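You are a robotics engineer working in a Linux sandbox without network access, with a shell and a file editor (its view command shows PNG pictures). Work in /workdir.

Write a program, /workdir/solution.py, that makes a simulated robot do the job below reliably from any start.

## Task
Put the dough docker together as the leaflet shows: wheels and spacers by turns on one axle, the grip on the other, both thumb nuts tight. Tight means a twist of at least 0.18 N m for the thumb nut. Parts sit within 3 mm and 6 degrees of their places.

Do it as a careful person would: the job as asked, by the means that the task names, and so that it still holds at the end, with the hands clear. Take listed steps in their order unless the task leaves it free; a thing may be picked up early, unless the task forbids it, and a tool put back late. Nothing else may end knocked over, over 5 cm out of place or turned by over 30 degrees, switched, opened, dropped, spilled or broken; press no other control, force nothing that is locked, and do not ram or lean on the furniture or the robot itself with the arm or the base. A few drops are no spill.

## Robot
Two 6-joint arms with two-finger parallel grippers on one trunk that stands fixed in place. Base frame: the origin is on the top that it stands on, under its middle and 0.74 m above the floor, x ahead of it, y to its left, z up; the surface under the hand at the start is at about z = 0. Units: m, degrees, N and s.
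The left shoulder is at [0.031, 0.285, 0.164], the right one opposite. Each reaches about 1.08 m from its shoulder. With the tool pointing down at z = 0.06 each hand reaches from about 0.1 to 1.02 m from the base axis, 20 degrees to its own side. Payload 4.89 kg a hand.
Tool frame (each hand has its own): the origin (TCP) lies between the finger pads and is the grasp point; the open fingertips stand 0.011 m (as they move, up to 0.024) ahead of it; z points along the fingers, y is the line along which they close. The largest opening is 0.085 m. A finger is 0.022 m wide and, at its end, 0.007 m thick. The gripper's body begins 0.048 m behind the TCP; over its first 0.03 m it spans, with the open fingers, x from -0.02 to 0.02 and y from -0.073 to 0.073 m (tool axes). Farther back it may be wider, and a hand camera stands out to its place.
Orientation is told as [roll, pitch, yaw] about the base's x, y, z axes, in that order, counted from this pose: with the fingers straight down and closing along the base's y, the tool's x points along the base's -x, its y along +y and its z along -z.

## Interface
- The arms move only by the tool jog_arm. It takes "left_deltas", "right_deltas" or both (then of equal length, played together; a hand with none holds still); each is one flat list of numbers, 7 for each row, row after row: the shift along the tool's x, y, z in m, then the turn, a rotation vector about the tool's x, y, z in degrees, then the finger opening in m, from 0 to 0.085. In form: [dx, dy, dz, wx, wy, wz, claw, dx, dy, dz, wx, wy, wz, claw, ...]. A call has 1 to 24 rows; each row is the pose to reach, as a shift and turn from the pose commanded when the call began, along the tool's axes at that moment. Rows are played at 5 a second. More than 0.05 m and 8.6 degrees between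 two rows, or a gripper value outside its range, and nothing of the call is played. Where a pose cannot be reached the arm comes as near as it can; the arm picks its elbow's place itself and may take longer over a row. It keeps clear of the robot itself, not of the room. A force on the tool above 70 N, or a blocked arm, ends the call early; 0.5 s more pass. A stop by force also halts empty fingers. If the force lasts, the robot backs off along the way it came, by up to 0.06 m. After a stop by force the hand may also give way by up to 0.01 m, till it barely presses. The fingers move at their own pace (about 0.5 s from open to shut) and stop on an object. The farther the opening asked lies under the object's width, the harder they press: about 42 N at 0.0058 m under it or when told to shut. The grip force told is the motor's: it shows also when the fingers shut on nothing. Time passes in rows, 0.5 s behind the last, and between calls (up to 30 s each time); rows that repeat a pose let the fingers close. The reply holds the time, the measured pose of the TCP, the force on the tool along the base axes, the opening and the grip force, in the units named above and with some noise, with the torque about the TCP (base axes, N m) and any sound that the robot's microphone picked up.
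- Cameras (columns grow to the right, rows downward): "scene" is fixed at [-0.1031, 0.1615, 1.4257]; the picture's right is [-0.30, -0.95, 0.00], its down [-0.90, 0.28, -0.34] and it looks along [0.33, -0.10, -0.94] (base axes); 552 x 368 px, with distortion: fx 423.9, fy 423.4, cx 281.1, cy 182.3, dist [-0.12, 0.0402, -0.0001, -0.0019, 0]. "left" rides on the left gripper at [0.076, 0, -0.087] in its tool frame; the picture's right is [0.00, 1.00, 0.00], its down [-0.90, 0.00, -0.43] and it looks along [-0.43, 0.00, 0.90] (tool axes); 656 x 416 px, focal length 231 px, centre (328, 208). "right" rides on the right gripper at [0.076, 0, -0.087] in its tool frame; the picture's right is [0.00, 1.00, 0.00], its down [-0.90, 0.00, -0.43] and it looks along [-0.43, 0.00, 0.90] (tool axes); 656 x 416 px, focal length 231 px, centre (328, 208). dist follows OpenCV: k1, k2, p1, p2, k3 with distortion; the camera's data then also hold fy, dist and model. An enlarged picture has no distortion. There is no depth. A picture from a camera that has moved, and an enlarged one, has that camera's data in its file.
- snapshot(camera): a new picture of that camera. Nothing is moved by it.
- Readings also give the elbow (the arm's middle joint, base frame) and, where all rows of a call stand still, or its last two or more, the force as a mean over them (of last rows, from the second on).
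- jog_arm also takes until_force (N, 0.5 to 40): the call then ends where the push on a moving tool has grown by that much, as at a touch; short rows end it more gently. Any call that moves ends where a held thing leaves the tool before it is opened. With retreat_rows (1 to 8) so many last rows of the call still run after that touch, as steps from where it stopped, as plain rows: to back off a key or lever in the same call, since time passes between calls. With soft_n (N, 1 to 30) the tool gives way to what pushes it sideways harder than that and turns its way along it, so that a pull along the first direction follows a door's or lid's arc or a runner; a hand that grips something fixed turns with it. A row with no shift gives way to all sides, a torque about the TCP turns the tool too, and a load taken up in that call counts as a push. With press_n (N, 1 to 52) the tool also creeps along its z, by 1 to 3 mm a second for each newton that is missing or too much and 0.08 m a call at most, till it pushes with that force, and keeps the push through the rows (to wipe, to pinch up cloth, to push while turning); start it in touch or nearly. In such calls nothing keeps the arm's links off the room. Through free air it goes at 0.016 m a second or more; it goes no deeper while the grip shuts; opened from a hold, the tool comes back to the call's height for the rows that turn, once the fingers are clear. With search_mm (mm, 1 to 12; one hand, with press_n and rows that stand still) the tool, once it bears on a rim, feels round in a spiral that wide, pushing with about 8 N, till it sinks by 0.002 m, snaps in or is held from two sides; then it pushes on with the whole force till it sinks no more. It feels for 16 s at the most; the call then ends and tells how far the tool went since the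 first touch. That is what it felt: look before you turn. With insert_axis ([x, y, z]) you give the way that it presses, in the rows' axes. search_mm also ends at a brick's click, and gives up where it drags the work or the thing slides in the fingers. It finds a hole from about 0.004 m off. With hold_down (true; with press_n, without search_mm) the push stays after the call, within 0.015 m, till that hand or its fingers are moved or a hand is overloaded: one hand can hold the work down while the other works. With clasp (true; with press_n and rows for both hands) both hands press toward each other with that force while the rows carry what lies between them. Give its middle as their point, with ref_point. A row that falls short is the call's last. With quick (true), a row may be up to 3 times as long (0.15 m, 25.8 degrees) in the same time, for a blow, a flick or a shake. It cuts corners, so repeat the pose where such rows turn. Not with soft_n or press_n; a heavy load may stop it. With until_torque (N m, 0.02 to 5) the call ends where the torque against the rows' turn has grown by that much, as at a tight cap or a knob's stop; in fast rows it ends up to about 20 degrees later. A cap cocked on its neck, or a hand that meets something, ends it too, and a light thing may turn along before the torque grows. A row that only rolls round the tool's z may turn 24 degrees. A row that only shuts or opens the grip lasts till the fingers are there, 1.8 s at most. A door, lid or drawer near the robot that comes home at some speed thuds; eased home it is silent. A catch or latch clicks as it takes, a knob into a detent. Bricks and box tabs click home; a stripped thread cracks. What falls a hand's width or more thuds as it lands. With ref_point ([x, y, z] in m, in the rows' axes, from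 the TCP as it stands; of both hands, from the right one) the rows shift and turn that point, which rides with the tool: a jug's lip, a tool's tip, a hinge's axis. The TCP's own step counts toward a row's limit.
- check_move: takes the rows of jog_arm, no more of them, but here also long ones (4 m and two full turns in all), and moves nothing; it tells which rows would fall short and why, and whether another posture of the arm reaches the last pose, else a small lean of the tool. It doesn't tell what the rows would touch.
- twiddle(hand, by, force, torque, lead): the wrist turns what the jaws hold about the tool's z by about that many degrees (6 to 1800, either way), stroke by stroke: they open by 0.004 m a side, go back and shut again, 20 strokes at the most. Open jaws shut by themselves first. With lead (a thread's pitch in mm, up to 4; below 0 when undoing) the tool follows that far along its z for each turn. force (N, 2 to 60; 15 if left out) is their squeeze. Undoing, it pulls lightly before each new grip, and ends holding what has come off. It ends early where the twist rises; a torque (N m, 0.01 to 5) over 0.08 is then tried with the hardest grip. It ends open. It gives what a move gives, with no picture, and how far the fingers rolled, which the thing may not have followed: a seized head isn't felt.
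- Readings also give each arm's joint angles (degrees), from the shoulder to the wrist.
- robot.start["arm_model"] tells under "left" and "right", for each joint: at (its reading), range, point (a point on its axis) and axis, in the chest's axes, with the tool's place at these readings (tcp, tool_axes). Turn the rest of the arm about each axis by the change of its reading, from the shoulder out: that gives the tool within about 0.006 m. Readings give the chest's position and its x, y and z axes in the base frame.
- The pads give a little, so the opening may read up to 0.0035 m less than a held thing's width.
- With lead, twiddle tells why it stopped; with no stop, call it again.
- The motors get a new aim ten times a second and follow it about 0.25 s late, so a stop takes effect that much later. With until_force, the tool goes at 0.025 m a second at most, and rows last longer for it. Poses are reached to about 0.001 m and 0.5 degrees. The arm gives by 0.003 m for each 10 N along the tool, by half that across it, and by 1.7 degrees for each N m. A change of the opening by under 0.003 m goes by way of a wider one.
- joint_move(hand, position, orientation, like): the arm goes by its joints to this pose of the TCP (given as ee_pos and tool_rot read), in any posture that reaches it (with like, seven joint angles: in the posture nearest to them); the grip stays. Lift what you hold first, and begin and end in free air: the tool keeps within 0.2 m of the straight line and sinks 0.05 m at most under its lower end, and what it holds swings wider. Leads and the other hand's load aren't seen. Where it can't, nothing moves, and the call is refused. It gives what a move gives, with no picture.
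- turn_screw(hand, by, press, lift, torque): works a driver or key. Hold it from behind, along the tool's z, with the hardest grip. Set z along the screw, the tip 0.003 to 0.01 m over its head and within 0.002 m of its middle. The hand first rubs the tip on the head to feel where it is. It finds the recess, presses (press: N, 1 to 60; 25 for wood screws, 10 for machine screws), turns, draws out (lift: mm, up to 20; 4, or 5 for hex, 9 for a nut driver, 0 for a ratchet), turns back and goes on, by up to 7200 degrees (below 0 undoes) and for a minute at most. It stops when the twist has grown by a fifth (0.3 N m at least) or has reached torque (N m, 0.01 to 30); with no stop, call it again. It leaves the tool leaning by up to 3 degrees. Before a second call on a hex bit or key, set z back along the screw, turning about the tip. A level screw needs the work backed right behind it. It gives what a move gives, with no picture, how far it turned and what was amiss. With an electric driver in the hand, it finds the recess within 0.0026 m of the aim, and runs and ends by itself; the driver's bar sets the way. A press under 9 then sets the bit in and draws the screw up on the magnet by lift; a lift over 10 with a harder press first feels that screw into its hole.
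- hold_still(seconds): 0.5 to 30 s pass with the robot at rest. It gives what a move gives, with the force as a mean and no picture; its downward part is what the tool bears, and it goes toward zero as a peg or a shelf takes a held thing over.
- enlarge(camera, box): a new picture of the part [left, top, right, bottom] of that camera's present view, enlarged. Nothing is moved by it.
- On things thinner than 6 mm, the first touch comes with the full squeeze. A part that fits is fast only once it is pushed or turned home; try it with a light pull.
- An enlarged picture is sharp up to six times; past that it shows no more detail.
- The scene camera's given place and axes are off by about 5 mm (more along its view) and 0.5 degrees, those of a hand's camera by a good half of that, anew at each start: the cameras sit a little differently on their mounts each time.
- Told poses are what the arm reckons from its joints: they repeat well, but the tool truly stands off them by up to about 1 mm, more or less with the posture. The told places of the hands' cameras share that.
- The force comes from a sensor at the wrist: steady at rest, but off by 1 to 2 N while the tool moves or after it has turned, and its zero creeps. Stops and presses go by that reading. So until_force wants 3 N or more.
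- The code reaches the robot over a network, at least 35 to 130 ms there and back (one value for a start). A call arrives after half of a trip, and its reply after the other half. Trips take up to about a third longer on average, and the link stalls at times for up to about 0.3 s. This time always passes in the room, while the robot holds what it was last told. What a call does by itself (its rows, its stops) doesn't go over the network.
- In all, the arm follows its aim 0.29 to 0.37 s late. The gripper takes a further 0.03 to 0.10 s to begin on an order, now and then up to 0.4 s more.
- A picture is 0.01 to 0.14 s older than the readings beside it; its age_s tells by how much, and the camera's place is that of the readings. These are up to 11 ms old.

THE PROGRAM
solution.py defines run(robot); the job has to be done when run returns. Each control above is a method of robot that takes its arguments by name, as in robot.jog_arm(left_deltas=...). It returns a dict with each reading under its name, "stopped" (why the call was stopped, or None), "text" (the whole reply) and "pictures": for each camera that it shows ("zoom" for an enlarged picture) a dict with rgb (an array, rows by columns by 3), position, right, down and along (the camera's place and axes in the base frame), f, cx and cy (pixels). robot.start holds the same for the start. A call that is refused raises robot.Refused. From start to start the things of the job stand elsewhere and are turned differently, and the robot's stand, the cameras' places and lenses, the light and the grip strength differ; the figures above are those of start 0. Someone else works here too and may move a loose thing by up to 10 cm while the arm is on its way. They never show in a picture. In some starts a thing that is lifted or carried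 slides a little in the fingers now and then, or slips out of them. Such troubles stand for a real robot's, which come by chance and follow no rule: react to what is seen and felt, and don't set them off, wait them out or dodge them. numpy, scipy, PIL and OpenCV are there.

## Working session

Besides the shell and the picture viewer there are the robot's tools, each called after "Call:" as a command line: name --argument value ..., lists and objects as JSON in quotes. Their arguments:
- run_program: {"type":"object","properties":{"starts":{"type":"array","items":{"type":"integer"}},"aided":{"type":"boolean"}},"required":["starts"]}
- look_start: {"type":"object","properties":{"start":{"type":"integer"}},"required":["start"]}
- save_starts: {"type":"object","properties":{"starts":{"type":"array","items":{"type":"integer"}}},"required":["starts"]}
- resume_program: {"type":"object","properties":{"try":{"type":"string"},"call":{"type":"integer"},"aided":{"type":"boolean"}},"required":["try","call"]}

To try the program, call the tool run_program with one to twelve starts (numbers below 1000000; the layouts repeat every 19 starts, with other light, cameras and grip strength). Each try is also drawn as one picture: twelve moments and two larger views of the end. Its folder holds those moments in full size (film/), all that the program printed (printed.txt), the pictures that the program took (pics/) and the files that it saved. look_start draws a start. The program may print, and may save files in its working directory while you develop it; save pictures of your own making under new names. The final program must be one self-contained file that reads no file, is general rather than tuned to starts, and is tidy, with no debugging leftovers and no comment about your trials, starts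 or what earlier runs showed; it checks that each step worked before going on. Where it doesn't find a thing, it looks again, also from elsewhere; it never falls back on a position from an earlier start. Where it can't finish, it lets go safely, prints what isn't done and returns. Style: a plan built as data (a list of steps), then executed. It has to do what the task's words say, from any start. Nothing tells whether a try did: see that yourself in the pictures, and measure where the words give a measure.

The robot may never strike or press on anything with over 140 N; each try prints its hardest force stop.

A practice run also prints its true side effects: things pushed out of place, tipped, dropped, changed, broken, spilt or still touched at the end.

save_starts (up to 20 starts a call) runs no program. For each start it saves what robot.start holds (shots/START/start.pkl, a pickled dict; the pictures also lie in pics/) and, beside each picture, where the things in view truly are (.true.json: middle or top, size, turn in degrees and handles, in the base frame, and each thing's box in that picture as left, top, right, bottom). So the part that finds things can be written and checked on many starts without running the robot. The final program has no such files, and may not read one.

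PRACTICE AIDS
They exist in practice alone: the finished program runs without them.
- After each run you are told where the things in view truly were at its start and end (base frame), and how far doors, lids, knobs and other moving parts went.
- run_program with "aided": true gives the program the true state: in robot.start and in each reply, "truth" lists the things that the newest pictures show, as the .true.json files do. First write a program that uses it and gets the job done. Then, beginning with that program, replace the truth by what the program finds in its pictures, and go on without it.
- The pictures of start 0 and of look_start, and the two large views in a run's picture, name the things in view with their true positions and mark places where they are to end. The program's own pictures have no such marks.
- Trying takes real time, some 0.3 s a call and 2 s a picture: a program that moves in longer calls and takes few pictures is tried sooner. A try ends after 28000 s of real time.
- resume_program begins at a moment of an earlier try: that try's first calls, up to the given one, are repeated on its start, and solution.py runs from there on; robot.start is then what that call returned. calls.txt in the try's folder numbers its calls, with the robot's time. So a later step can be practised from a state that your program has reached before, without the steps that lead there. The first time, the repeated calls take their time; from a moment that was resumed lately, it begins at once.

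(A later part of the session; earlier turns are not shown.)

View /workdir/runs/031_start135/film.png

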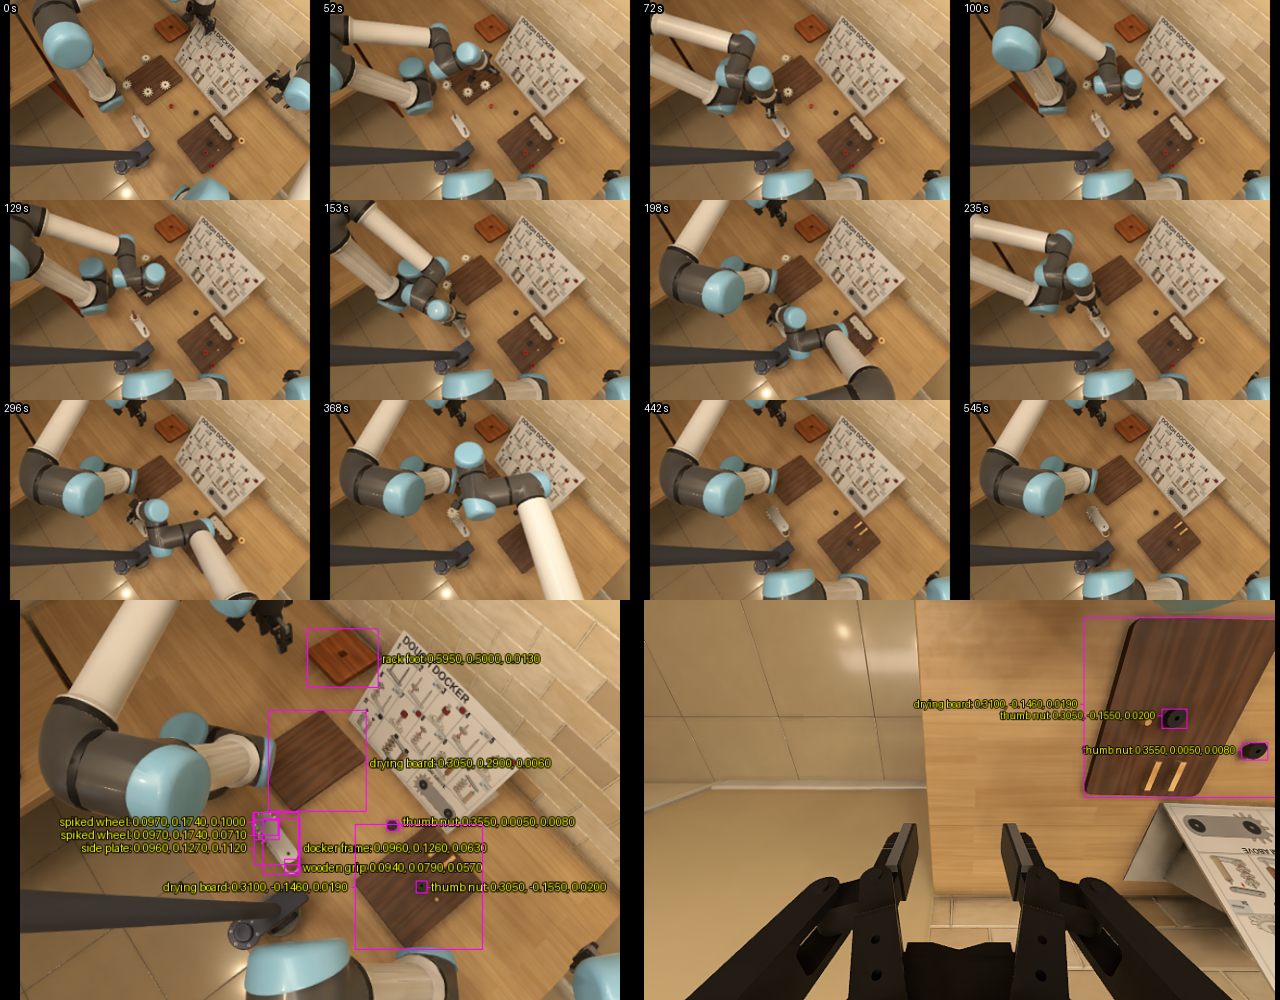

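```bash
cd /workdir && ls && wc -l src/*.py && cat lg.py && cat mk.sh
```

```text
base.py
cal0.py
cal1.py
chk.py
dv.py
ed.py
exp1.py
exp2.py
exp3.py
exp4.py
exp5.py
exp_head.py
lg.py
mk.sh
mont.py
pics
rect.py
runs
shots
show.py
solution.py
src
src_019
src_024
start0
t1.py
t10.py
t11.py
t12.py
t13.py
t14.py
t15.py
t16.py
t17.py
t18.py
t19.py
t2.py
t20.py
t21.py
t22.py
t23.py
t24.py
t25.py
t26.py
t3.py
t30.py
t31.py
t32.py
t33.py
t34.py
t35.py
t36.py
t4.py
t5.py
t6.py
t6b.py
t7.py
t8.py
t9.py
t_kin.py
t_post.py
tab.py
tmp
   148 src/a_kin.py
   158 src/b_solids.py
   160 src/c_shapes.py
   157 src/d_view.py
    53 src/e_calibrate.py
   247 src/f_find.py
   125 src/g_arms.py
   383 src/h_plan.py
   123 src/i_scene.py
   517 src/j_job.py
    46 src/k_run.py
   149 src/x_dev.py
  2266 total
from dv import *
def picture(run):
    calls=[int(l.split()[0]) for l in open(run+'/calls.txt') if 'snapshot' in l or 'enlarge' in l]
    files=sorted((f for f in glob.glob(run+'/pics/*.png') if '/000_' not in f),key=lambda f:int(f.split('/')[-1].split('_')[0]))
    table=dict(zip(calls[::-1],files[::-1]))
    def get(call): return cv2.imread(table[call])[:,:,::-1].copy()
    get.table=table
    return get
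def entries(run): return pickle.load(open(run+'/dev.pkl','rb'))['log']
def opened(run,e):
    pics=picture(run); o={k:(unplain(v,pics) if isinstance(v,tuple) else v) for k,v in e.items()}
    if e['kind']=='docker': o['thing'].shape=assembled(o['fitted'])
    return o
def rawview(run,call,like):
    pic=json.load(open(glob.glob(f'{run}/pics/{call:03d}_*.json')[0])); return pic
def tile(v,things,solids,text,w=490):
    im=draw(v,things,solids,scale=w/v.rgb.shape[1],text=text); return cv2.resize(im,(w,int(w*416/656)))
if __name__=='__main__':
    ims=[]
    for a in sys.argv[1:]:
        run,calls=a.split(':'); run=glob.glob('runs/'+run.replace('_','_start'))[0]; L=entries(run)
        for c in eval('['+calls+']'):
            E=[e for e in L if e['call']==c]
            if not E: im=cv2.resize(picture(run)(c)[:,:,::-1],(490,310),interpolation=cv2.INTER_AREA); cv2.putText(im,f'{run[-2:]} {c} raw',(3,14),0,.45,(0,255,255)); ims.append(im)
            for e in E:
                o=opened(run,e); v=o['views'][-1]
                ims.append(tile(v,[o['thing']],o['solids'],f"{run[-2:]} {c} {e['kind']} n{len(v.outline(o['thing'],o['solids'])[0])} m{match(o['thing'],[v],o['solids']):.2f}"))
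    sheet(ims,3)
def view_at(run,call,like):
    f=picture(run).table[call]; pic=json.load(open(f[:-3]+'json')); pic['rgb']=cv2.imread(f)[:,:,::-1].copy()
    j0=json.load(open(picture(run).table[like.call][:-3]+'json')); off=like.tool.p-(Pose(np.array(j0['position']),cam_axes(j0))@CAMERA_MOUNT.inverse()).p
    return View(pic,(Pose(np.array(pic['position']),cam_axes(pic))@CAMERA_MOUNT.inverse()).shifted(off),like.mount,like.opening)
class FakeArms:
    def __init__(s,poses): s.p=dict(poses); s.claw={h:WIDE for h in HANDS}; s.moves=[]
    def joints(s,h): return joints_for(h,s.p[h],10)
    def pose(s,h): return s.p[h]
    def reaches(s,h,poses): return True
    def follow(s,h,path): s.p[h]=path[-1]; s.moves.append((h,path))
def job_at(run,k,poses={}):
    st=pickle.load(open(run+'/dev.pkl','rb'))['states'][k]; job=Job.__new__(Job); job.plan=plan=build_plan(); s=job.scene=Scene([])
    s.furniture,s.boards,s.loose,s.fitted=(unplain(st[k]) for k in ('furniture','boards','loose','fitted'))
    s.fitted={plan[k]:v for k,v in s.fitted.items()}; s.docker=Thing(assembled(s.fitted.values()),unplain(st['docker']))
    job.arms=FakeArms({h:poses.get(h) or pose_of(h,*PARKS[0]) for h in HANDS}); job.held=dict.fromkeys(HANDS); job.tried=[]; job.slack=0
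    return job
def tool_at(run,call):
    pic=json.load(open(picture(run).table[call][:-3]+'json')); return Pose(np.array(pic['position']),cam_axes(pic))@CAMERA_MOUNT.inverse()
#!/bin/bash
# mk.sh [final] | mk.sh dev [RUNDIR DONE] [STEPS]
cd /workdir
if [ "$1" = final ]; then cat src/[a-w]_*.py > solution.py; else
cat src/[a-x]_*.py > solution.py
if [ -n "$2" ] && [ "$2" != - ]; then python3 - "$2" "$3" >> solution.py <<'P'
import sys,pickle,zlib,base64
st=pickle.load(open(sys.argv[1]+'/dev.pkl','rb'))['states'][int(sys.argv[2])]
print('RESUME =',repr(base64.b64encode(zlib.compress(pickle.dumps(st))).decode())); print('resume at call',st['call'],file=sys.stderr)
P
fi
[ -n "$4" ] && echo "STEPS = $4" >> solution.py
fi
python3 -c "import ast;ast.parse(open('solution.py').read())" && wc -l solution.py
```

```bash
cd /workdir && cat src/a_kin.py src/b_solids.py src/g_arms.py
```

```text
import copy
import heapq
import itertools
from contextlib import suppress
from dataclasses import dataclass, field, replace
from functools import cache, cached_property

import cv2
import numpy as np
from scipy import fft, ndimage
from scipy.optimize import least_squares
from scipy.spatial.distance import cdist
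from scipy.spatial.transform import Rotation as Rot

MM = 0.001
HANDS = ("left", "right")
OTHER = {"left": "right", "right": "left"}
SIDE = {"left": 1.0, "right": -1.0}
UP = np.array([0.0, 0.0, 1.0])
DOWN = np.diag([-1.0, 1.0, -1.0])  # the tool's axes with the fingers straight down


class Setback(Exception):
    """A step did not go as planned; it may be tried again."""


# ---------------------------------------------------------------- geometry

def unit(v):
    return v / np.maximum(np.linalg.norm(v, axis=-1, keepdims=True), 1e-12)


def turn(axis, degrees):
    return Rot.from_rotvec(np.asarray(axis) * np.radians(degrees)).as_matrix()


def heading(degrees):
    return np.array([np.cos(np.radians(degrees)), np.sin(np.radians(degrees)), 0.0])


def bearing(v):
    return float(np.degrees(np.arctan2(v[1], v[0])))


def angle(a, b):
    return float(np.degrees(np.arccos(np.clip(unit(a) @ unit(b), -1, 1))))


def wrap(degrees, period=360.0):
    return (degrees + period / 2) % period - period / 2


def swing(a, b):
    """The smallest rotation that takes direction a to direction b."""
    return turn(unit(np.cross(a, b)), angle(a, b))


def at_height(p, z):
    return np.array([p[0], p[1], z])


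def tool_down(yaw, lean=0.0):
    """Fingers down, the camera behind them as seen along yaw; lean > 0 lifts the camera."""
    return turn(UP, yaw) @ turn([0, 1, 0], lean) @ DOWN


@dataclass
class Pose:
    p: np.ndarray
    R: np.ndarray

    def __matmul__(self, other):
        return Pose(self.p + self.R @ other.p, self.R @ other.R)

    def inverse(self):
        return Pose(-self.R.T @ self.p, self.R.T)

    def out(self, points):
        return self.p + np.asarray(points) @ self.R.T

    def into(self, points):
        return (np.asarray(points) - self.p) @ self.R

    def shifted(self, by):
        return Pose(self.p + by, self.R)

    def toward(self, other, share):
        spin = Rot.from_matrix(self.R.T @ other.R).as_rotvec()
        return Pose(self.p + share * (other.p - self.p), self.R @ Rot.from_rotvec(share * spin).as_matrix())

    def gap(self, other):
        """Distance and angle to another pose."""
        return np.linalg.norm(other.p - self.p), np.degrees(Rot.from_matrix(self.R.T @ other.R).magnitude())


# ---------------------------------------------------------------- the arms

ARM_BASE = {hand: np.array([0.06, 0.42 * SIDE[hand], 0.164]) for hand in HANDS}
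UPPER_ARM, FOREARM, WRIST_SIDE, WRIST_LINK, WRIST_TO_TCP = 0.425, 0.392, 0.134, 0.1, 0.242
JOINT_LOW = np.array([-165, -90, 12, -60, 20, -168])
JOINT_HIGH = np.array([165, 105, 158.5, 268, 160, 168])
CAMERA_MOUNT = Pose(np.array([0.0762, 0, -0.087]), Rot.from_euler("zxy", [90, 0, -25.46], degrees=True).as_matrix())


def arm_plane(hand, base_angle):
    """The directions ahead and inward of an arm at this angle of its first joint."""
    return heading(-SIDE[hand] * base_angle), heading(-SIDE[hand] * (base_angle + 90))


def arm_points(hand, q):
    """Elbow, wrist joints and the tool's pose for six joint angles."""
    ahead, inward = arm_plane(hand, q[0])
    slope = np.radians([q[1], q[1] + q[2], q[1] + q[2] + 90 - q[3]])
    upper, fore, link = np.outer(np.sin(slope), ahead) + np.outer(np.cos(slope), UP)
    elbow = ARM_BASE[hand] + UPPER_ARM * upper
    wrist = elbow + FOREARM * fore
    centre = wrist + WRIST_SIDE * inward + WRIST_LINK * link
    bend, roll = np.radians(q[4]), np.radians(q[5])
    z = np.cos(bend) * inward + np.sin(bend) * SIDE[hand] * np.cross(link, inward)
    x = -np.cos(roll) * link + np.sin(roll) * SIDE[hand] * np.cross(z, link)
    return elbow, wrist, centre, Pose(centre + WRIST_TO_TCP * z, np.column_stack([x, np.cross(z, x), z]))


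def forward(hand, q):
    return arm_points(hand, q)[3]


def joints_for(hand, pose, slack=0.0):
    """Joint angles for a pose of the tool (elbow up), or None where it is out of range."""
    x, z = pose.R[:, 0], pose.R[:, 2]
    centre = pose.p - WRIST_TO_TCP * z - ARM_BASE[hand]
    radius = np.hypot(*centre[:2])
    if radius < WRIST_SIDE + 0.015:
        return None
    base_angle = wrap(-SIDE[hand] * bearing(centre) - np.degrees(np.arcsin(WRIST_SIDE / radius)))
    ahead, inward = arm_plane(hand, base_angle)
    link = SIDE[hand] * unit(np.cross(inward, z))
    wrist = centre - WRIST_LINK * link
    u, v = wrist @ ahead, wrist[2]
    cosine = (u * u + v * v - UPPER_ARM ** 2 - FOREARM ** 2) / (2 * UPPER_ARM * FOREARM)
    if abs(cosine) > 1:
        return None
    elbow = np.arccos(cosine)
    shoulder = np.arctan2(u, v) - np.arctan2(FOREARM * np.sin(elbow), UPPER_ARM + FOREARM * np.cos(elbow))
    pitch = shoulder + elbow + np.arctan2(link[2], link @ ahead)
    roll = np.arctan2(SIDE[hand] * x @ np.cross(z, link), -x @ link)
    q = np.r_[base_angle, np.degrees([shoulder, elbow, pitch, np.arccos(z @ inward), roll])]
    return q if np.all(q >= JOINT_LOW - slack) and np.all(q <= JOINT_HIGH + slack) else None


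# ---------------------------------------------------------------- solids, for clearance and for what hides what

SKIN = 0.0007  # a solid hides nothing that lies less deep in it than this


def slab(start, step, low, high):
    """The stretch of the rays start + t * step, 0 < t < 1, that lies between two bounds."""
    step = np.where(np.abs(step) < 1e-9, 1e-9, step)
    a, b = (low - start) / step, (high - start) / step
    return np.maximum(np.minimum(a, b), 0), np.minimum(np.maximum(a, b), 1)


def outside(excess):
    """Signed distance from the amounts by which a point exceeds a solid's bounds."""
    return np.linalg.norm(np.maximum(excess, 0), axis=-1) + np.minimum(excess.max(axis=-1), 0)


@dataclass
class Box:
    pose: Pose
    low: tuple
    high: tuple

    @cached_property
    def ball(self):
        return self.pose.out(np.add(self.low, self.high) / 2), np.linalg.norm(np.subtract(self.high, self.low)) / 2

    def distance(self, points):
        local = self.pose.into(points)
        return outside(np.maximum(self.low - local, local - self.high))

    def hides(self, points, eye):
        start = self.pose.into(points)
        enter, leave = slab(start, self.pose.into(eye) - start, np.add(self.low, SKIN), np.subtract(self.high, SKIN))
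        return enter.max(axis=-1) < leave.min(axis=-1)


@dataclass
class Cylinder:
    pose: Pose
    radius: float
    low: float
    high: float

    @cached_property
    def ball(self):
        return self.pose.out((self.low + self.high) / 2 * UP), np.hypot(self.radius, (self.high - self.low) / 2)

    def distance(self, points):
        local = self.pose.into(points)
        along = np.maximum(self.low - local[..., 2], local[..., 2] - self.high)
        return outside(np.stack([np.hypot(local[..., 0], local[..., 1]) - self.radius, along], axis=-1))

    def hides(self, points, eye):
        start = self.pose.into(points)
        step = self.pose.into(eye) - start
        enter, leave = slab(start[..., 2], step[..., 2], self.low + SKIN, self.high - SKIN)
        start, step = start[..., :2], step[..., :2]
        nearest = np.clip(-(start * step).sum(-1) / np.maximum((step * step).sum(-1), 1e-12), enter, leave)
        return (enter < leave) & (np.linalg.norm(start + nearest[..., None] * step, axis=-1) < self.radius - SKIN)


def upright(p, yaw=0.0):
    return Pose(np.array(p, float), turn(UP, yaw))


ORIGIN = upright([0, 0, 0])
TABLE = Box(ORIGIN, (-2, -2, -0.1), (2, 2, 0))
CAMERA_POST = [
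    Cylinder(ORIGIN, 0.053, 0, 0.06),
    Box(ORIGIN, (-0.13, -0.028, 0.06), (0.071, 0.028, 0.107)),
    Cylinder(Pose(np.array([-0.005, 0, 0.1]), turn([0, 1, 0], -8)), 0.03, 0, 1.0),
]


def fingertip(opening):
    """How far the fingertips stand ahead of the TCP; they move on an arc."""
    link = 0.057
    return 0.024 - link * (1 - np.sqrt(1 - (opening / 2 / link - 0.1) ** 2))


def finger_boxes(tool, opening):
    """The gripper as its own camera sees it, with a small margin."""
    inner, tip = opening / 2 - 0.0015, fingertip(opening) + 0.0015
    boxes = [Box(tool, (-0.021, -0.075, -0.11), (0.021, 0.075, -0.051))]
    for x, y0, y1, z0, z1 in ((0.0125, inner, inner + 0.01, tip - 0.04, tip),
                              (0.0125, inner + 0.005, inner + 0.018, tip - 0.04, tip - 0.003),
                              (0.02, inner, 0.075, -0.06, tip - 0.036),
                              (0.02, min(inner, 0.008), 0.075, -0.06, -0.03)):
        boxes += [Box(tool, (-x, y0, z0), (x, y1, z1)), Box(tool, (-x, -y1, z0), (x, -y0, z1))]
    return boxes


@cache
def finger_balls(opening):
    """Balls (x, y, z, radius) in the tool's axes that fill the two finger ends."""
    inner, tip = opening / 2, fingertip(opening)
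    rows = [(x, inner + y, tip - z, 0.0035) for x in (-0.0075, 0, 0.0075)
            for y, z in ((0.0035, 0.0035), (0.0105, 0.009), (0.0035, 0.014), (0.011, 0.02), (0.0035, 0.028))]
    rows += [(x, inner + y, tip - 0.001, 0.001) for x in (-0.01, 0.01) for y in (0.001, 0.006)]
    return np.array([(x, s * y, z, r) for x, y, z, r in rows for s in (-1, 1)])


@cache
def hand_balls(opening):
    """Balls in the tool's axes that fill the hand behind the finger ends, with its camera."""
    inner, tip = opening / 2, fingertip(opening)
    pairs = [(0, inner + 0.014, tip - 0.046, 0.016), (0, inner / 2 + 0.037, -0.047, 0.016),
             (0, 0.051, -0.072, 0.019), (0, 0.02, -0.069, 0.022), (0, 0.025, -0.097, 0.022),
             (0.082, 0.008, -0.102, 0.022)]
    singles = [(0, 0, -0.125, 0.04), (-0.038, 0, -0.095, 0.02), (-0.038, 0, -0.115, 0.02), (0.052, 0, -0.118, 0.014),
               (0, 0, -0.165, 0.045), (0, 0, -0.21, 0.045), (0, 0, -0.258, 0.046)]
    return np.array([(x, s * y, z, r) for x, y, z, r in pairs for s in (-1, 1)] + singles)


def placed(pose, balls):
    return np.column_stack([pose.out(balls[:, :3]), balls[:, 3]])


def arm_balls(hand, q):
    """Balls that fill the arm: its foot with the upper arm, and the links from the elbow to the wrist."""
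    elbow, wrist, centre, _ = arm_points(hand, q)
    base, (ahead, inward) = ARM_BASE[hand], arm_plane(hand, q[0])

    def row(a, b, count, radius):
        return np.column_stack([np.linspace(a, b, count), np.full(count, radius)])

    bend, cap = wrist + WRIST_SIDE * inward, base + 0.187 * inward - 0.036 * UP
    near = [row(at_height(base, 0.03), base, 3, 0.07), row(base + 0.07 * inward, base + 0.14 * inward, 2, 0.07),
            row(base + 0.138 * inward, elbow + 0.138 * inward, 9, 0.054),
            row(cap - 0.025 * ahead, cap + 0.025 * ahead, 3, 0.03)]
    far = [row(elbow, elbow + 0.14 * inward, 3, 0.068), row(elbow, wrist, 9, 0.046),
           row(wrist - 0.01 * inward, bend, 4, 0.048), row(bend - 0.15 * (centre - bend), centre, 3, 0.048)]
    return np.vstack(near), np.vstack(far)


def arm_screens(hand, q):
    """The foot, the shoulder and the upper arm, which may stand between a camera and the table."""
    base, inward, elbow = ARM_BASE[hand], arm_plane(hand, q[0])[1], arm_points(hand, q)[0]
    return [Cylinder(upright(at_height(base, 0)), 0.072, 0, 0.23), Cylinder(Pose(base, swing(UP, inward)), 0.07, 0, 0.215),
            Cylinder(Pose(base + 0.138 * inward, swing(UP, unit(elbow - base))), 0.054, 0, UPPER_ARM)]


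def whole_arm(hand, q):
    return np.vstack([*arm_balls(hand, q), placed(forward(hand, q), np.vstack([hand_balls(0.085), finger_balls(0.085)]))])


def gap_to_solids(balls, solids, most=0.03):
    """The least distance between balls and solids, up to most."""
    centres, radii = (np.array(column) for column in zip(*(solid.ball for solid in solids)))
    near = cdist(centres, balls[:, :3]) - radii[:, None] - balls[:, 3] < most
    return min([most] + [(solids[k].distance(balls[near[k], :3]) - balls[near[k], 3]).min() for k in np.flatnonzero(near.any(axis=1))])


def gap_to_balls(a, b):
    return (cdist(a[:, :3], b[:, :3]) - a[:, None, 3] - b[None, :, 3]).min()


# ---------------------------------------------------------------- moving the arms

WIDE, SHUT = 0.085, 0.0
ROWS_PER_CALL = 22  # they turn the tool by less than half a turn


def along_line(start, end, step=0.04):
    distance, degrees = start.gap(end)
    count = int(max(1, np.ceil(distance / step), np.ceil(degrees / 8)))
    return [start.toward(end, k / count) for k in range(1, count + 1)]


def along_joints(hand, start, end, count=1):
    """At least count poses, each a row's length from the last, on which the joints turn evenly."""
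    first, last = joints_for(hand, start, 10), joints_for(hand, end)
    while first is not None and last is not None:
        poses = [forward(hand, q) for q in np.linspace(first, last, count + 1)]
        longest = np.max([np.divide(a.gap(b), (0.042, 8.0)) for a, b in zip(poses, poses[1:])])
        if longest <= 1:
            return poses[1:]
        count = int(np.ceil(count * longest))
    return None


class Arms:
    """The two arms with their cameras, told by poses in the base frame."""

    def __init__(self, robot):
        self.robot = robot
        self.claw = {hand: WIDE for hand in HANDS}
        self.mount = {hand: CAMERA_MOUNT for hand in HANDS}
        self.rest()

    def rest(self):
        self.readings = self.robot.hold_still(seconds=0.5)

    def read(self, hand, name):
        return np.array(self.readings[f"{hand}_{name}"], float)

    def pose(self, hand):
        return Pose(self.read(hand, "ee_pos"), Rot.from_euler("xyz", self.read(hand, "tool_rot"), degrees=True).as_matrix() @ DOWN)

    def joints(self, hand):
        return np.delete(self.read(hand, "joint angles"), 2)

    def opening(self, hand):
        return float(self.read(hand, "opening"))

    def twist(self, hand):
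        """The torque on the tool about the upright."""
        return self.read(hand, "ft_torque")[2]

    def rows(self, hand, start, poses):
        steps = [start.inverse() @ pose for pose in poses]
        return [float(x) for step in steps for x in (*step.p, *Rot.from_matrix(step.R).as_rotvec(degrees=True), self.claw[hand])]

    def play(self, paths, **options):
        """Move one hand or both through equally many poses; returns why they were stopped, if they were."""
        for k in range(0, len(next(iter(paths.values()))), ROWS_PER_CALL):
            deltas = {f"{hand}_deltas": self.rows(hand, path[k - 1] if k else self.pose(hand), path[k:k + ROWS_PER_CALL])
                      for hand, path in paths.items()}
            self.readings = self.robot.jog_arm(**deltas, **options)
            if self.readings["stopped"]:
                return self.readings["stopped"]
        return None

    def follow(self, hand, path):
        """Move through free air, and come to rest."""
        stop = self.play({hand: path + path[-1:]})
        if stop or np.any(np.greater(self.pose(hand).gap(path[-1]), (5 * MM, 3))):
            raise Setback(f"the {hand} hand did not arrive: {stop or 'it fell short'}")

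    def line(self, hand, goal, step=0.04):
        self.follow(hand, along_line(self.pose(hand), goal, step))

    def feel(self, hand, goal, force, step=0.005):
        """Move slowly toward a pose; returns whether a touch ended the move."""
        return bool(self.play({hand: along_line(self.pose(hand), goal, step) + [goal]}, until_force=force))

    def roll(self, hand, degrees, wait=0, sink=0.0, **options):
        """Turn the tool about its own axis, after some rows in which it may sink; returns why it was stopped, if it was."""
        angles = [0] * wait + list(np.linspace(0, degrees, int(np.ceil(abs(degrees) / 24)) + 1)[1:])
        rows = [float(x) for a in angles for x in (0, 0, sink, 0, 0, a, self.claw[hand])]
        self.readings = self.robot.jog_arm(**{f"{hand}_deltas": rows}, **options)
        return self.readings["stopped"]

    def press(self, hand, path, force, **options):
        """Move through poses while the tool presses down."""
        self.play({hand: path}, press_n=force, insert_axis=[float(x) for x in -UP @ self.pose(hand).R], **options)

    def search(self, hand):
        """Press down lightly and feel round in a small spiral till the tool sinks."""
        self.press(hand, [self.pose(hand)] * 2, 6, search_mm=2)

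    def wipe(self, hand, shift):
        """Press down, and then shift the tool."""
        start = self.pose(hand)
        self.press(hand, [start] * 4 + along_line(start, start.shifted(shift), 0.004), 12)

    def set_claw(self, hand, opening):
        self.claw[hand] = opening
        self.play({hand: [self.pose(hand)]})

    def reaches(self, hand, poses):
        """Whether the robot, too, finds that the hand gets to these poses one after the other."""
        reply = self.robot.check_move(**{f"{hand}_deltas": self.rows(hand, self.pose(hand), poses)})
        return not reply.get(f"{hand} hand would fall short")

    def view(self, hand, points=None):
        """A picture from the hand's camera, enlarged so far that it still holds the points."""
        if points is None:
            reply = self.robot.snapshot(camera=hand)
        else:
            whole = self.robot.start["pictures"][hand]
            size, local = np.array(whole["rgb"].shape[1::-1]), (self.pose(hand) @ self.mount[hand]).into(points)
            pixels = np.clip(size / 2 + whole["f"] * local[:, :2] / np.maximum(local[:, 2:], 0.01), 0, size)
            half = size / 2 * np.clip((np.ptp(pixels, axis=0) / size).max(), 0.2, 1)
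            centre = np.clip((pixels.min(axis=0) + pixels.max(axis=0)) / 2, half, size - half)
            reply = self.robot.enlarge(camera=hand, box=[int(round(x)) for x in (*(centre - half), *(centre + half))])
        self.readings = {**self.readings, **reply}
        picture = reply["pictures"][hand if points is None else "zoom"]
        axes = Rot.from_matrix(np.column_stack([picture["right"], picture["down"], picture["along"]])).as_matrix()
        return View(picture, Pose(self.pose(hand).p, axes @ CAMERA_MOUNT.R.T), self.mount[hand], self.opening(hand))
```

```bash
cd /workdir && cat src/h_plan.py
```

```text
# ---------------------------------------------------------------- choosing poses and ways that are clear

FINGER_MARGIN, HAND_MARGIN, ARM_MARGIN, SELF_MARGIN = 0.0012, 0.005, 0.015, 0.02
AMPLE = 0.012  # more room than this is no better
APPROACH, DRAG = 0.045, 0.05
HOVER = STUD_TOP + 0.012  # the height of a part's underside before it is lowered
THREADED = SHOULDER - 0.012  # a part lowered to here can only slide on down its axle

# Poses of the left hand as x, y, z, yaw and lean; the right hand mirrors them.
SURVEY = [(0.40, 0.22, 0.30, 0, 0), (0.38, 0.20, 0.24, 55, 0), (0.38, 0.20, 0.24, -55, 0),
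          (0.34, 0.14, 0.23, 0, -15), (0.28, 0.15, 0.27, 0, 22), (0.36, 0.32, 0.25, 0, 22)]
FURTHER = [(0.42, 0.48, 0.25, 0, 0), (0.30, 0.52, 0.25, 50, 0), (0.24, 0.24, 0.22, 30, 10), (0.22, 0.10, 0.22, -40, 10),
           (0.30, 0.04, 0.24, -90, 0), (0.40, 0.06, 0.26, -130, 0)]
PARKS = [(0.35, 0.47, 0.28, 0, 0), (0.44, 0.46, 0.30, 0, 0), (0.48, 0.42, 0.34, 0, 0), (0.40, 0.34, 0.36, 0, 0)]
WAYPOINTS = [(*place, yaw, 0) for place in ((0.3, 0.1, 0.25), (0.34, 0.26, 0.25), (0.4, 0.15, 0.32)) for yaw in (-120, 0, 100)]


def pose_of(hand, x, y, z, yaw, lean):
    return Pose(np.array([x, y * SIDE[hand], z]), tool_down(yaw * SIDE[hand], lean))


@dataclass
class Hold:
    """How a part is taken."""
    height: float  # of the fingers on its axis
    depths: tuple  # how far their tips may pass that point
    opening: float  # on the way there
    rise: float = 12 * MM  # straight up, till it is free
    sag: float = 0.0  # how far it may slide down and still be held
    offsets: tuple = (0,)  # of the fingers along a long, flat part


HOLDS = {WHEEL: Hold(0, (6 * MM, 5 * MM, 4 * MM, 3 * MM), 72 * MM),
         SPACER: Hold(0, (8 * MM, 6 * MM, 4.5 * MM, 3 * MM), 35 * MM),
         GRIP: Hold(36 * MM, (10 * MM, 8 * MM, 6 * MM), 44 * MM, rise=32 * MM, sag=SLIDE),
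         NUT: Hold(3 * MM, (6 * MM, 4.5 * MM, 3 * MM, MM), 40 * MM),
         PLATE: Hold(0, (5.5 * MM, 3.5 * MM, 1.2 * MM), 54 * MM, offsets=(0, -22 * MM, 22 * MM, -44 * MM, 44 * MM))}


def load_balls(held, sagged=True):
    """Balls in the tool's axes that fill a held part, with or without the room that it may slide down into."""
    shape = held.shape
    if shape is PLATE:
        rows = [(x, y, 0, 0.004) for x in np.linspace(-0.064, 0.064, 9) for y in (-0.016, 0.016)]
    elif shape is GRIP:
        rows = [(0, 0, z, 0.0147) for z in np.linspace(-0.038 - sagged * SLIDE, 0.038, 6)]
    else:
        rows = [(*((shape.width - shape.height) / 2 * way), shape.height / 2) for way in SPIKES]
    return placed(held.pose, np.array(rows))


class Space:
    """The room that one arm has among solids, with the other arm at rest; slack cuts the hand's margins."""

    def __init__(self, hand, solids, other_joints, slack=0.0):
        self.hand, self.solids, self.other = hand, solids, whole_arm(OTHER[hand], other_joints)
        self.hand_margin, self.finger_margin = HAND_MARGIN - slack, FINGER_MARGIN - min(slack, MM)

    def finger_room(self, pose, openings):
        balls = placed(pose, np.vstack([finger_balls(opening) for opening in openings]))
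        return gap_to_solids(balls, self.solids) - self.finger_margin

    def room(self, poses, opening, held=None, sagged=True):
        """The least clearance beyond the margins at any of the poses; below 0 if one is blocked or out of reach."""
        riding = [hand_balls(opening) + [0, 0, 0, self.hand_margin], finger_balls(opening) + [0, 0, 0, self.finger_margin]]
        riding = np.vstack(riding + ([load_balls(held, sagged)] if held else []))
        moving, least = [], 1.0
        for pose in poses:
            q = joints_for(self.hand, pose)
            if q is None:
                return -1.0
            (near, far), hand = arm_balls(self.hand, q), placed(pose, riding)
            moving += [near[3:], far + [0, 0, 0, ARM_MARGIN], hand]
            least = min(least, gap_to_balls(np.vstack([far[-5:], hand]), near) - HAND_MARGIN,
                        gap_to_balls(np.vstack([near, far, hand]), self.other) - SELF_MARGIN)
        return min(least, gap_to_solids(np.vstack(moving), self.solids))

    def way(self, start, goal, opening, held=None):
        """Rows from one pose to another, direct if there is room, else by way of other poses; None if there is no way."""
        ends = [(end.p, self.room([end], opening, held) - MM) for end in (start, goal)]

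        def clear(pose):
            wanted = [room + 0.2 * max(np.linalg.norm(pose.p - place) - 0.03, 0) for place, room in ends]
            return self.room([pose], opening, held) >= min(0.7 * AMPLE, *wanted)

        stops = [goal, *retreats(start), *retreats(goal), *(pose_of(self.hand, *spot) for spot in WAYPOINTS)]
        stops = dict(enumerate(stop for stop in stops if joints_for(self.hand, stop) is not None and clear(stop)))
        queue = [(0, 0, 0, start, [])] if ends[1][1] > -2 * MM else []
        queue += [(hop(self.hand, start, stop) + hop(self.hand, stop, goal), k, 0, start, []) for k, stop in stops.items() if queue and k]
        heapq.heapify(queue)
        while queue:
            cost, k, _, last, path = heapq.heappop(queue)
            leg = k in stops and along_joints(self.hand, last, stops[k])
            if leg and all(clear(a.toward(b, share)) for a, b in zip([last] + leg, leg) for share in (1, 0.33, 0.67)):
                if k == 0:
                    return path + leg
                here = stops.pop(k)
                for n, stop in stops.items():
                    extra = hop(self.hand, here, stop) + hop(self.hand, stop, goal) - hop(self.hand, here, goal)
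                    heapq.heappush(queue, (cost + extra + 0.3, n, k, here, path + leg + leg[-1:]))
        return None


def retreats(pose):
    """Poses above and behind a pose of the tool."""
    behind = backed_off(pose, 0.05)
    return [behind] + [Pose(at_height(p, z), pose.R) for p in (pose.p, behind.p) for z in (0.12, 0.18, 0.26) if z > p[2] + 0.02]


def hop(hand, start, end):
    return effort(hand, joints_for(hand, start, 10), end)


def effort(hand, joints, pose):
    """About how many seconds it takes to get to a pose, or None if it is out of reach."""
    q = joints_for(hand, pose)
    if q is None:
        return None
    start = forward(hand, joints)
    folded = max(q[2] - 150, 0) / 5  # the elbow is near its end
    return max(np.linalg.norm(pose.p - start.p) / 0.2, np.abs(q - joints).max() / 40, start.gap(pose)[1] / 40) + folded


def cramp(room):
    """The cost of having little room."""
    return 6 * (1 - min(room, AMPLE) / AMPLE) ** 2


def cheapest(options, surcharge):
    """Yield options (cost, choice) by their whole cost; surcharge gives an extra cost and a result, or None."""
    waiting = []
    for cost, choice in sorted((option for option in options if option[0] is not None), key=lambda option: option[0]) + [(np.inf, None)]:
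        while waiting and waiting[0][0] <= cost:
            yield heapq.heappop(waiting)[::2]
        priced = surcharge(choice) if choice else None
        if priced:
            heapq.heappush(waiting, (cost + priced[0], id(choice), priced[1]))


def backed_off(tool, distance):
    return tool.shifted(-distance * tool.R[:, 2])


def underside(tool, held):
    """The height of the lowest point of the fingers and of what they hold."""
    return min([tool.p[2] - 0.017] + ([(placed(tool, load_balls(held)) @ [0, 0, 1, -1]).min()] if held else []))


def lookouts(space, joints, target, points, opening, held=None, unlike=()):
    """Poses above all parts from which the camera sees the points round a target, and not from the sides in unlike."""
    options = []
    for yaw, lean, distance in itertools.product(range(-180, 180, 15), (0, -25, 25, 50), (0.085, 0.13, 0.18, 0.23)):
        for x, y in ((0.076, 0), (0.076, 0.05), (0.076, -0.05), (0.0, 0), (0.13, 0)):
            R = tool_down(yaw, lean)
            pose = Pose(target - R @ [x, y, distance], R)
            sight = pose.out(CAMERA_MOUNT.p) - target
            if underside(pose, held) > STUD_TOP + 0.005 and all(angle(sight, side) > 24 for side in unlike):
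                seconds = effort(space.hand, joints, pose)
                options.append((seconds and seconds + 22 * distance + angle(sight, UP) / 12 + abs(lean) / 25, pose))

    def surcharge(pose):
        room = space.room([pose], opening, held)
        if room < AMPLE:
            return None
        camera = pose @ CAMERA_MOUNT
        local = camera.into(points)
        screens = finger_boxes(pose, opening) + arm_screens(space.hand, joints_for(space.hand, pose)) + space.solids
        screens += Thing(held.shape, pose @ held.pose).solids() if held else []
        lost = hidden(points, camera.p, screens) | np.any(np.abs(local[:, :2]) > local[:, 2:] * [1.3, 0.85], axis=1)
        return 12 * lost.mean(), pose

    return (pose for _, pose in cheapest(options, surcharge))


@dataclass
class Grasp:
    tool: Pose
    opening: float  # of the fingers on their way there
    held: Thing  # the part in the tool's axes
    lift: list  # the shifts of the tool that take it away


def finger_places(space, tool, shape, slide):
    """Places near a pose of the tool where the fingers have room round a part: cost, pose and opening, the best first."""
    hold = HOLDS[shape]
    places = [(500 * (hold.depths[0] - depth) + 150 * abs(aside) + 200 * (hold.opening - opening), depth, aside, opening)
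              for depth in hold.depths for aside in {0, slide, -slide} for opening in (hold.opening, shape.width + 8 * MM)]
    for cost, depth, aside, opening in sorted(places):
        pose = Pose(tool.out([aside, 0, depth - fingertip(shape.width)]), tool.R)
        if space.finger_room(pose, (shape.width, opening)) >= 0:
            yield cost, pose, opening


def best_lift(space, tool, held):
    """The clearest way out with a part, or None: straight up at first, then up, back or away from the arm's foot."""
    outward, best, most = unit(at_height(tool.p - ARM_BASE[space.hand], 0)), None, -1
    for way in (UP, -tool.R[:, 2], unit(outward + UP), unit(outward + 0.3 * UP)):
        lift = [HOLDS[held.shape].rise * UP + distance * way for distance in (0, 0.015, 0.04, 0.07)]
        rooms = [space.room([tool.shifted(shift) for shift in part], held.shape.width, held, False) for part in (lift[:2], lift[2:])]
        if min(rooms) >= 0 and rooms[1] > most + 2 * MM:
            best, most = lift, rooms[1]
        if most > 2 * AMPLE:
            break
    return best


def grasps(space, joints, thing, bonus):
    """Ways to take a part, the cheapest first; bonus prices a grasp for what follows, or rules it out."""
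    shape, options = thing.shape, []
    for part, lean in itertools.product(ways_up(thing), range(-180, 180, 15) if shape is NUT else range(-90, 91, 15)):
        by_one_spike = shape is WHEEL and abs(lean) > 15  # a leaning pad is too short for two
        spins = (0, 180) if shape is PLATE else np.arange(0, 360, shape.period or 15) + (0 if by_one_spike else 15)
        for spin, offset in itertools.product(spins, HOLDS[shape].offsets):
            tool = part @ Pose(np.array([offset, 0, HOLDS[shape].height]), tool_down(spin, lean))
            seconds = effort(space.hand, joints, tool) if angle(tool.R[:, 2], -UP) < 62 else None
            slide = 6 * MM if by_one_spike or shape in (SPACER, NUT) else 0
            options.append((seconds and 0.4 * seconds + abs(lean) / 7 + (lean < 0) + 300 * abs(offset), (part, tool, slide)))

    def surcharge(choice):
        part, tool, slide = choice
        if space.room([backed_off(tool, 0.03)], shape.width) < -0.01:
            return None
        for cost, pose, opening in itertools.islice(finger_places(space, tool, shape, slide), 2):
            own = gap_to_solids(placed(pose, hand_balls(shape.width)), thing.solids())
            if min(own, space.room([backed_off(pose, back) for back in np.linspace(0, APPROACH, 5)], opening)) >= 0:
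                held = Thing(shape, pose.inverse() @ part)
                grasp = Grasp(pose, opening, held, best_lift(space, pose, held))
                extra = grasp.lift and bonus(grasp)
                if extra is not None:
                    return cost + extra + cramp(2 * space.room([backed_off(pose, 0.006).shifted(0.006 * UP)], opening)), grasp
        return None

    return cheapest(options, surcharge)


def drags(space, joints, thing):
    """Ways to drag a part with the shut fingers on its top to where it can be taken: the pose of the tool and its shift."""
    def part_room(shift):
        return gap_to_solids(load_balls(Thing(thing.shape, thing.pose.shifted(shift)), False), space.solids)

    def touches(shift):
        for offset, yaw, lean in itertools.product(HOLDS[thing.shape].offsets, range(0, 360, 30), (0, -20, 20, 40)):
            point = thing.pose.out([offset, 0, 0]) + (rest_height(thing.shape, thing.axis) + abs(lean) * 0.2 * MM) * UP
            tool = backed_off(Pose(point, tool_down(yaw, lean)), fingertip(SHUT))
            seconds = effort(space.hand, joints, tool)
            yield seconds and 0.4 * seconds + abs(lean) / 7, (tool, shift)

    def surcharge(choice):
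        tool, shift = choice
        poses = [backed_off(tool.shifted(share * shift), back) for share in (0, 0.5, 1) for back in (MM, APPROACH / 2, APPROACH)]
        room = space.room(poses, SHUT)
        return (cramp(3 * room), choice) if room >= 0 else None

    options = []
    for shift in DRAG * np.array(SPIKES):
        if min(part_room(share * shift) for share in (0.2, 0.4, 0.7, 1)) > min(part_room(0 * shift), 0) - MM:
            cost, _ = next(grasps(space, joints, Thing(thing.shape, thing.pose.shifted(shift)), lambda grasp: 0), (30, None))
            options += [(extra and extra + cost, choice) for extra, choice in touches(shift)]
    return (choice for _, choice in cheapest(options, surcharge))


def rest_height(shape, axis):
    """How high the middle of a part is over the ground that it lies on."""
    return shape.height / 2 * abs(axis[2]) + shape.width / 2 * np.hypot(*axis[:2])


def ways_up(thing):
    """The poses of a part with z at an end that may go on top; a round part gets its y level."""
    pose = thing.pose
    if not thing.shape.period and angle(thing.axis, UP) % 180 > 1:
        level = unit(np.cross(UP, thing.axis))
        pose = Pose(pose.p, np.column_stack([np.cross(level, thing.axis), level, thing.axis]))
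    if thing.shape is NUT:
        return [pose]
    return [end for end in (pose, pose @ Pose(np.zeros(3), turn([1, 0, 0], 180))) if end.R[2, 2] > -0.3]


def tool_for(held, place, bottom):
    """The pose of the tool that has the held part upright over a place, its underside at a height."""
    return Pose(at_height(place.p, bottom + held.shape.height / 2), place.R) @ held.pose.inverse()


def tool_over(held, place):
    """The pose of the tool from which the held part is lowered on a place."""
    return tool_for(held, place, HOVER + HOLDS[held.shape].sag)


def settings(space, joints, held, place, seat):
    """Ways to lower a held part on its place: the cost, the place turned to suit, and how low its underside can be taken."""
    shape = held.shape
    turned = [Pose(place.p, turn(UP, spin) @ place.R) for spin in ((0,) if shape is PLATE else range(0, 360, 15))]
    options = [(effort(space.hand, joints, tool_over(held, place)), place) for place in turned]
    opening = shape.width + 0.01

    def surcharge(place):
        lowest = HOVER
        for bottom in np.linspace(STUD_TOP, seat, 2 + int((STUD_TOP - seat) / 0.005)):
            tool = tool_for(held, place, bottom)
            if space.room([tool, backed_off(tool, APPROACH / 2), backed_off(tool, APPROACH)], opening) < 0:
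                break
            lowest = bottom
        room = space.room([tool_over(held, place), tool_for(held, place, HOVER)], shape.width)
        if lowest > max(seat + MM, THREADED) or room < 0:
            return None
        return cramp(room) + 30 * (lowest - seat), (place, lowest)

    return cheapest(options, surcharge)


def longest_roll(space, point):
    """The first and the last yaw of the longest clear turn of the upright tool at a point, in the sense that tightens."""
    best, run = [], []
    for yaw in range(360, -360, -8):
        pose = Pose(point, tool_down(yaw))
        run = run + [yaw] if space.room([pose, backed_off(pose, APPROACH)], HOLDS[NUT].opening) >= 0 else []
        best = max(best, run, key=len)
    return (best[0], best[-1]) if best else (0, 0)


@dataclass
class Teamwork:
    """One hand turns a nut between two yaws, while the other holds a part on the other axle from the side."""
    hand: str
    first_yaw: float
    last_yaw: float
    hold: Pose


def teamworks(spaces, joints, point, post, shape):
    """Ways to turn a nut with the tool at a point while the frame is held at a part on a post, the cheapest first."""
    options = []
    for hand, yaw, lean, height in itertools.product(HANDS, range(0, 360, 10), (-75, -60, -45, 45, 60, 75), (0.042, 0.071, 0.1)):
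        hold = backed_off(Pose(at_height(post, height), tool_down(yaw, lean)), fingertip(shape.width) - 10 * MM)
        seconds = effort(OTHER[hand], joints[OTHER[hand]], hold)
        askew = angle(at_height(hold.R[:, 2], 0), at_height(point - post, 0))
        options.append((seconds and 0.3 * seconds + (askew / 45) ** 2 + 20 * height + (lean < 0), (hand, hold)))

    def surcharge(choice):
        hand, hold = choice
        space = spaces[OTHER[hand]]
        room = space.room([backed_off(hold, back) for back in np.linspace(0, APPROACH, 4)], HOLDS[shape].opening)
        if room < 0 or space.finger_room(hold, [shape.width + 5 * MM]) < 0:
            return None
        first_yaw, last_yaw = longest_roll(Space(hand, spaces[hand].solids, joints_for(OTHER[hand], hold)), point)
        sweep = first_yaw - last_yaw
        return (cramp(3 * room) + 2000 / sweep - 2000 / 360, Teamwork(hand, first_yaw, last_yaw, hold)) if sweep >= 64 else None

    return (team for _, team in cheapest(options, surcharge))


def free_spots(solids, shape):
    """A few points near the middle where a part can lie on flat, free ground."""
    patch = np.vstack([np.zeros(3), *(share * (shape.size + 0.022) * np.array(SPIKES) for share in (0.5, 1))])
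    spots = []
    for spot in sorted(grid(0.02, 0.12, 0.2, 0) + [0.3, 0, 0], key=lambda spot: np.hypot(spot[0] - 0.3, spot[1])):
        for ground in (0, BOARD_TOP):
            gaps = np.min([solid.distance(at_height(spot, ground + 0.004) + patch) for solid in solids], axis=0)
            if np.all(np.abs(gaps - 0.004) < MM) and gap_to_solids(np.array([[*spot[:2], 0.12, 0.08]]), solids) > 0:
                spots.append(at_height(spot, ground))
    return spots[:9:3]


def layings(space, joints, grasp, spots):
    """Poses of the tool that lay the held part down on one of the spots, as nearly upright as may be."""
    shape, options = grasp.held.shape, []
    for spot, yaw, pivot in itertools.product(spots, range(0, 360, 30), range(-120, 121, 30)):
        R = turn(UP, yaw) @ grasp.tool.R @ turn([0, 1, 0], pivot)
        tilt, rest = angle(R @ grasp.held.axis, UP), rest_height(shape, R @ grasp.held.axis)
        tool = Pose(spot + (rest + 2 * MM) * UP - R @ grasp.held.pose.p, R)
        if angle(R[:, 2], -UP) < 62 and (pivot == 0 or shape is not PLATE) and (tilt < 100 or shape is not NUT):
            seconds = effort(space.hand, joints, tool)
            options.append((seconds and 0.4 * seconds + (tilt if shape is NUT else min(tilt, 180 - tilt)) / 10, tool))

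    def surcharge(tool):
        for fall in (0, 3 * MM):
            pose = tool.shifted(fall * UP)
            if space.room([pose, backed_off(pose, APPROACH), pose.shifted(0.05 * UP)], shape.width + 0.01) >= 0:
                return 500 * fall, pose
        return None

    return cheapest(options, surcharge)
```

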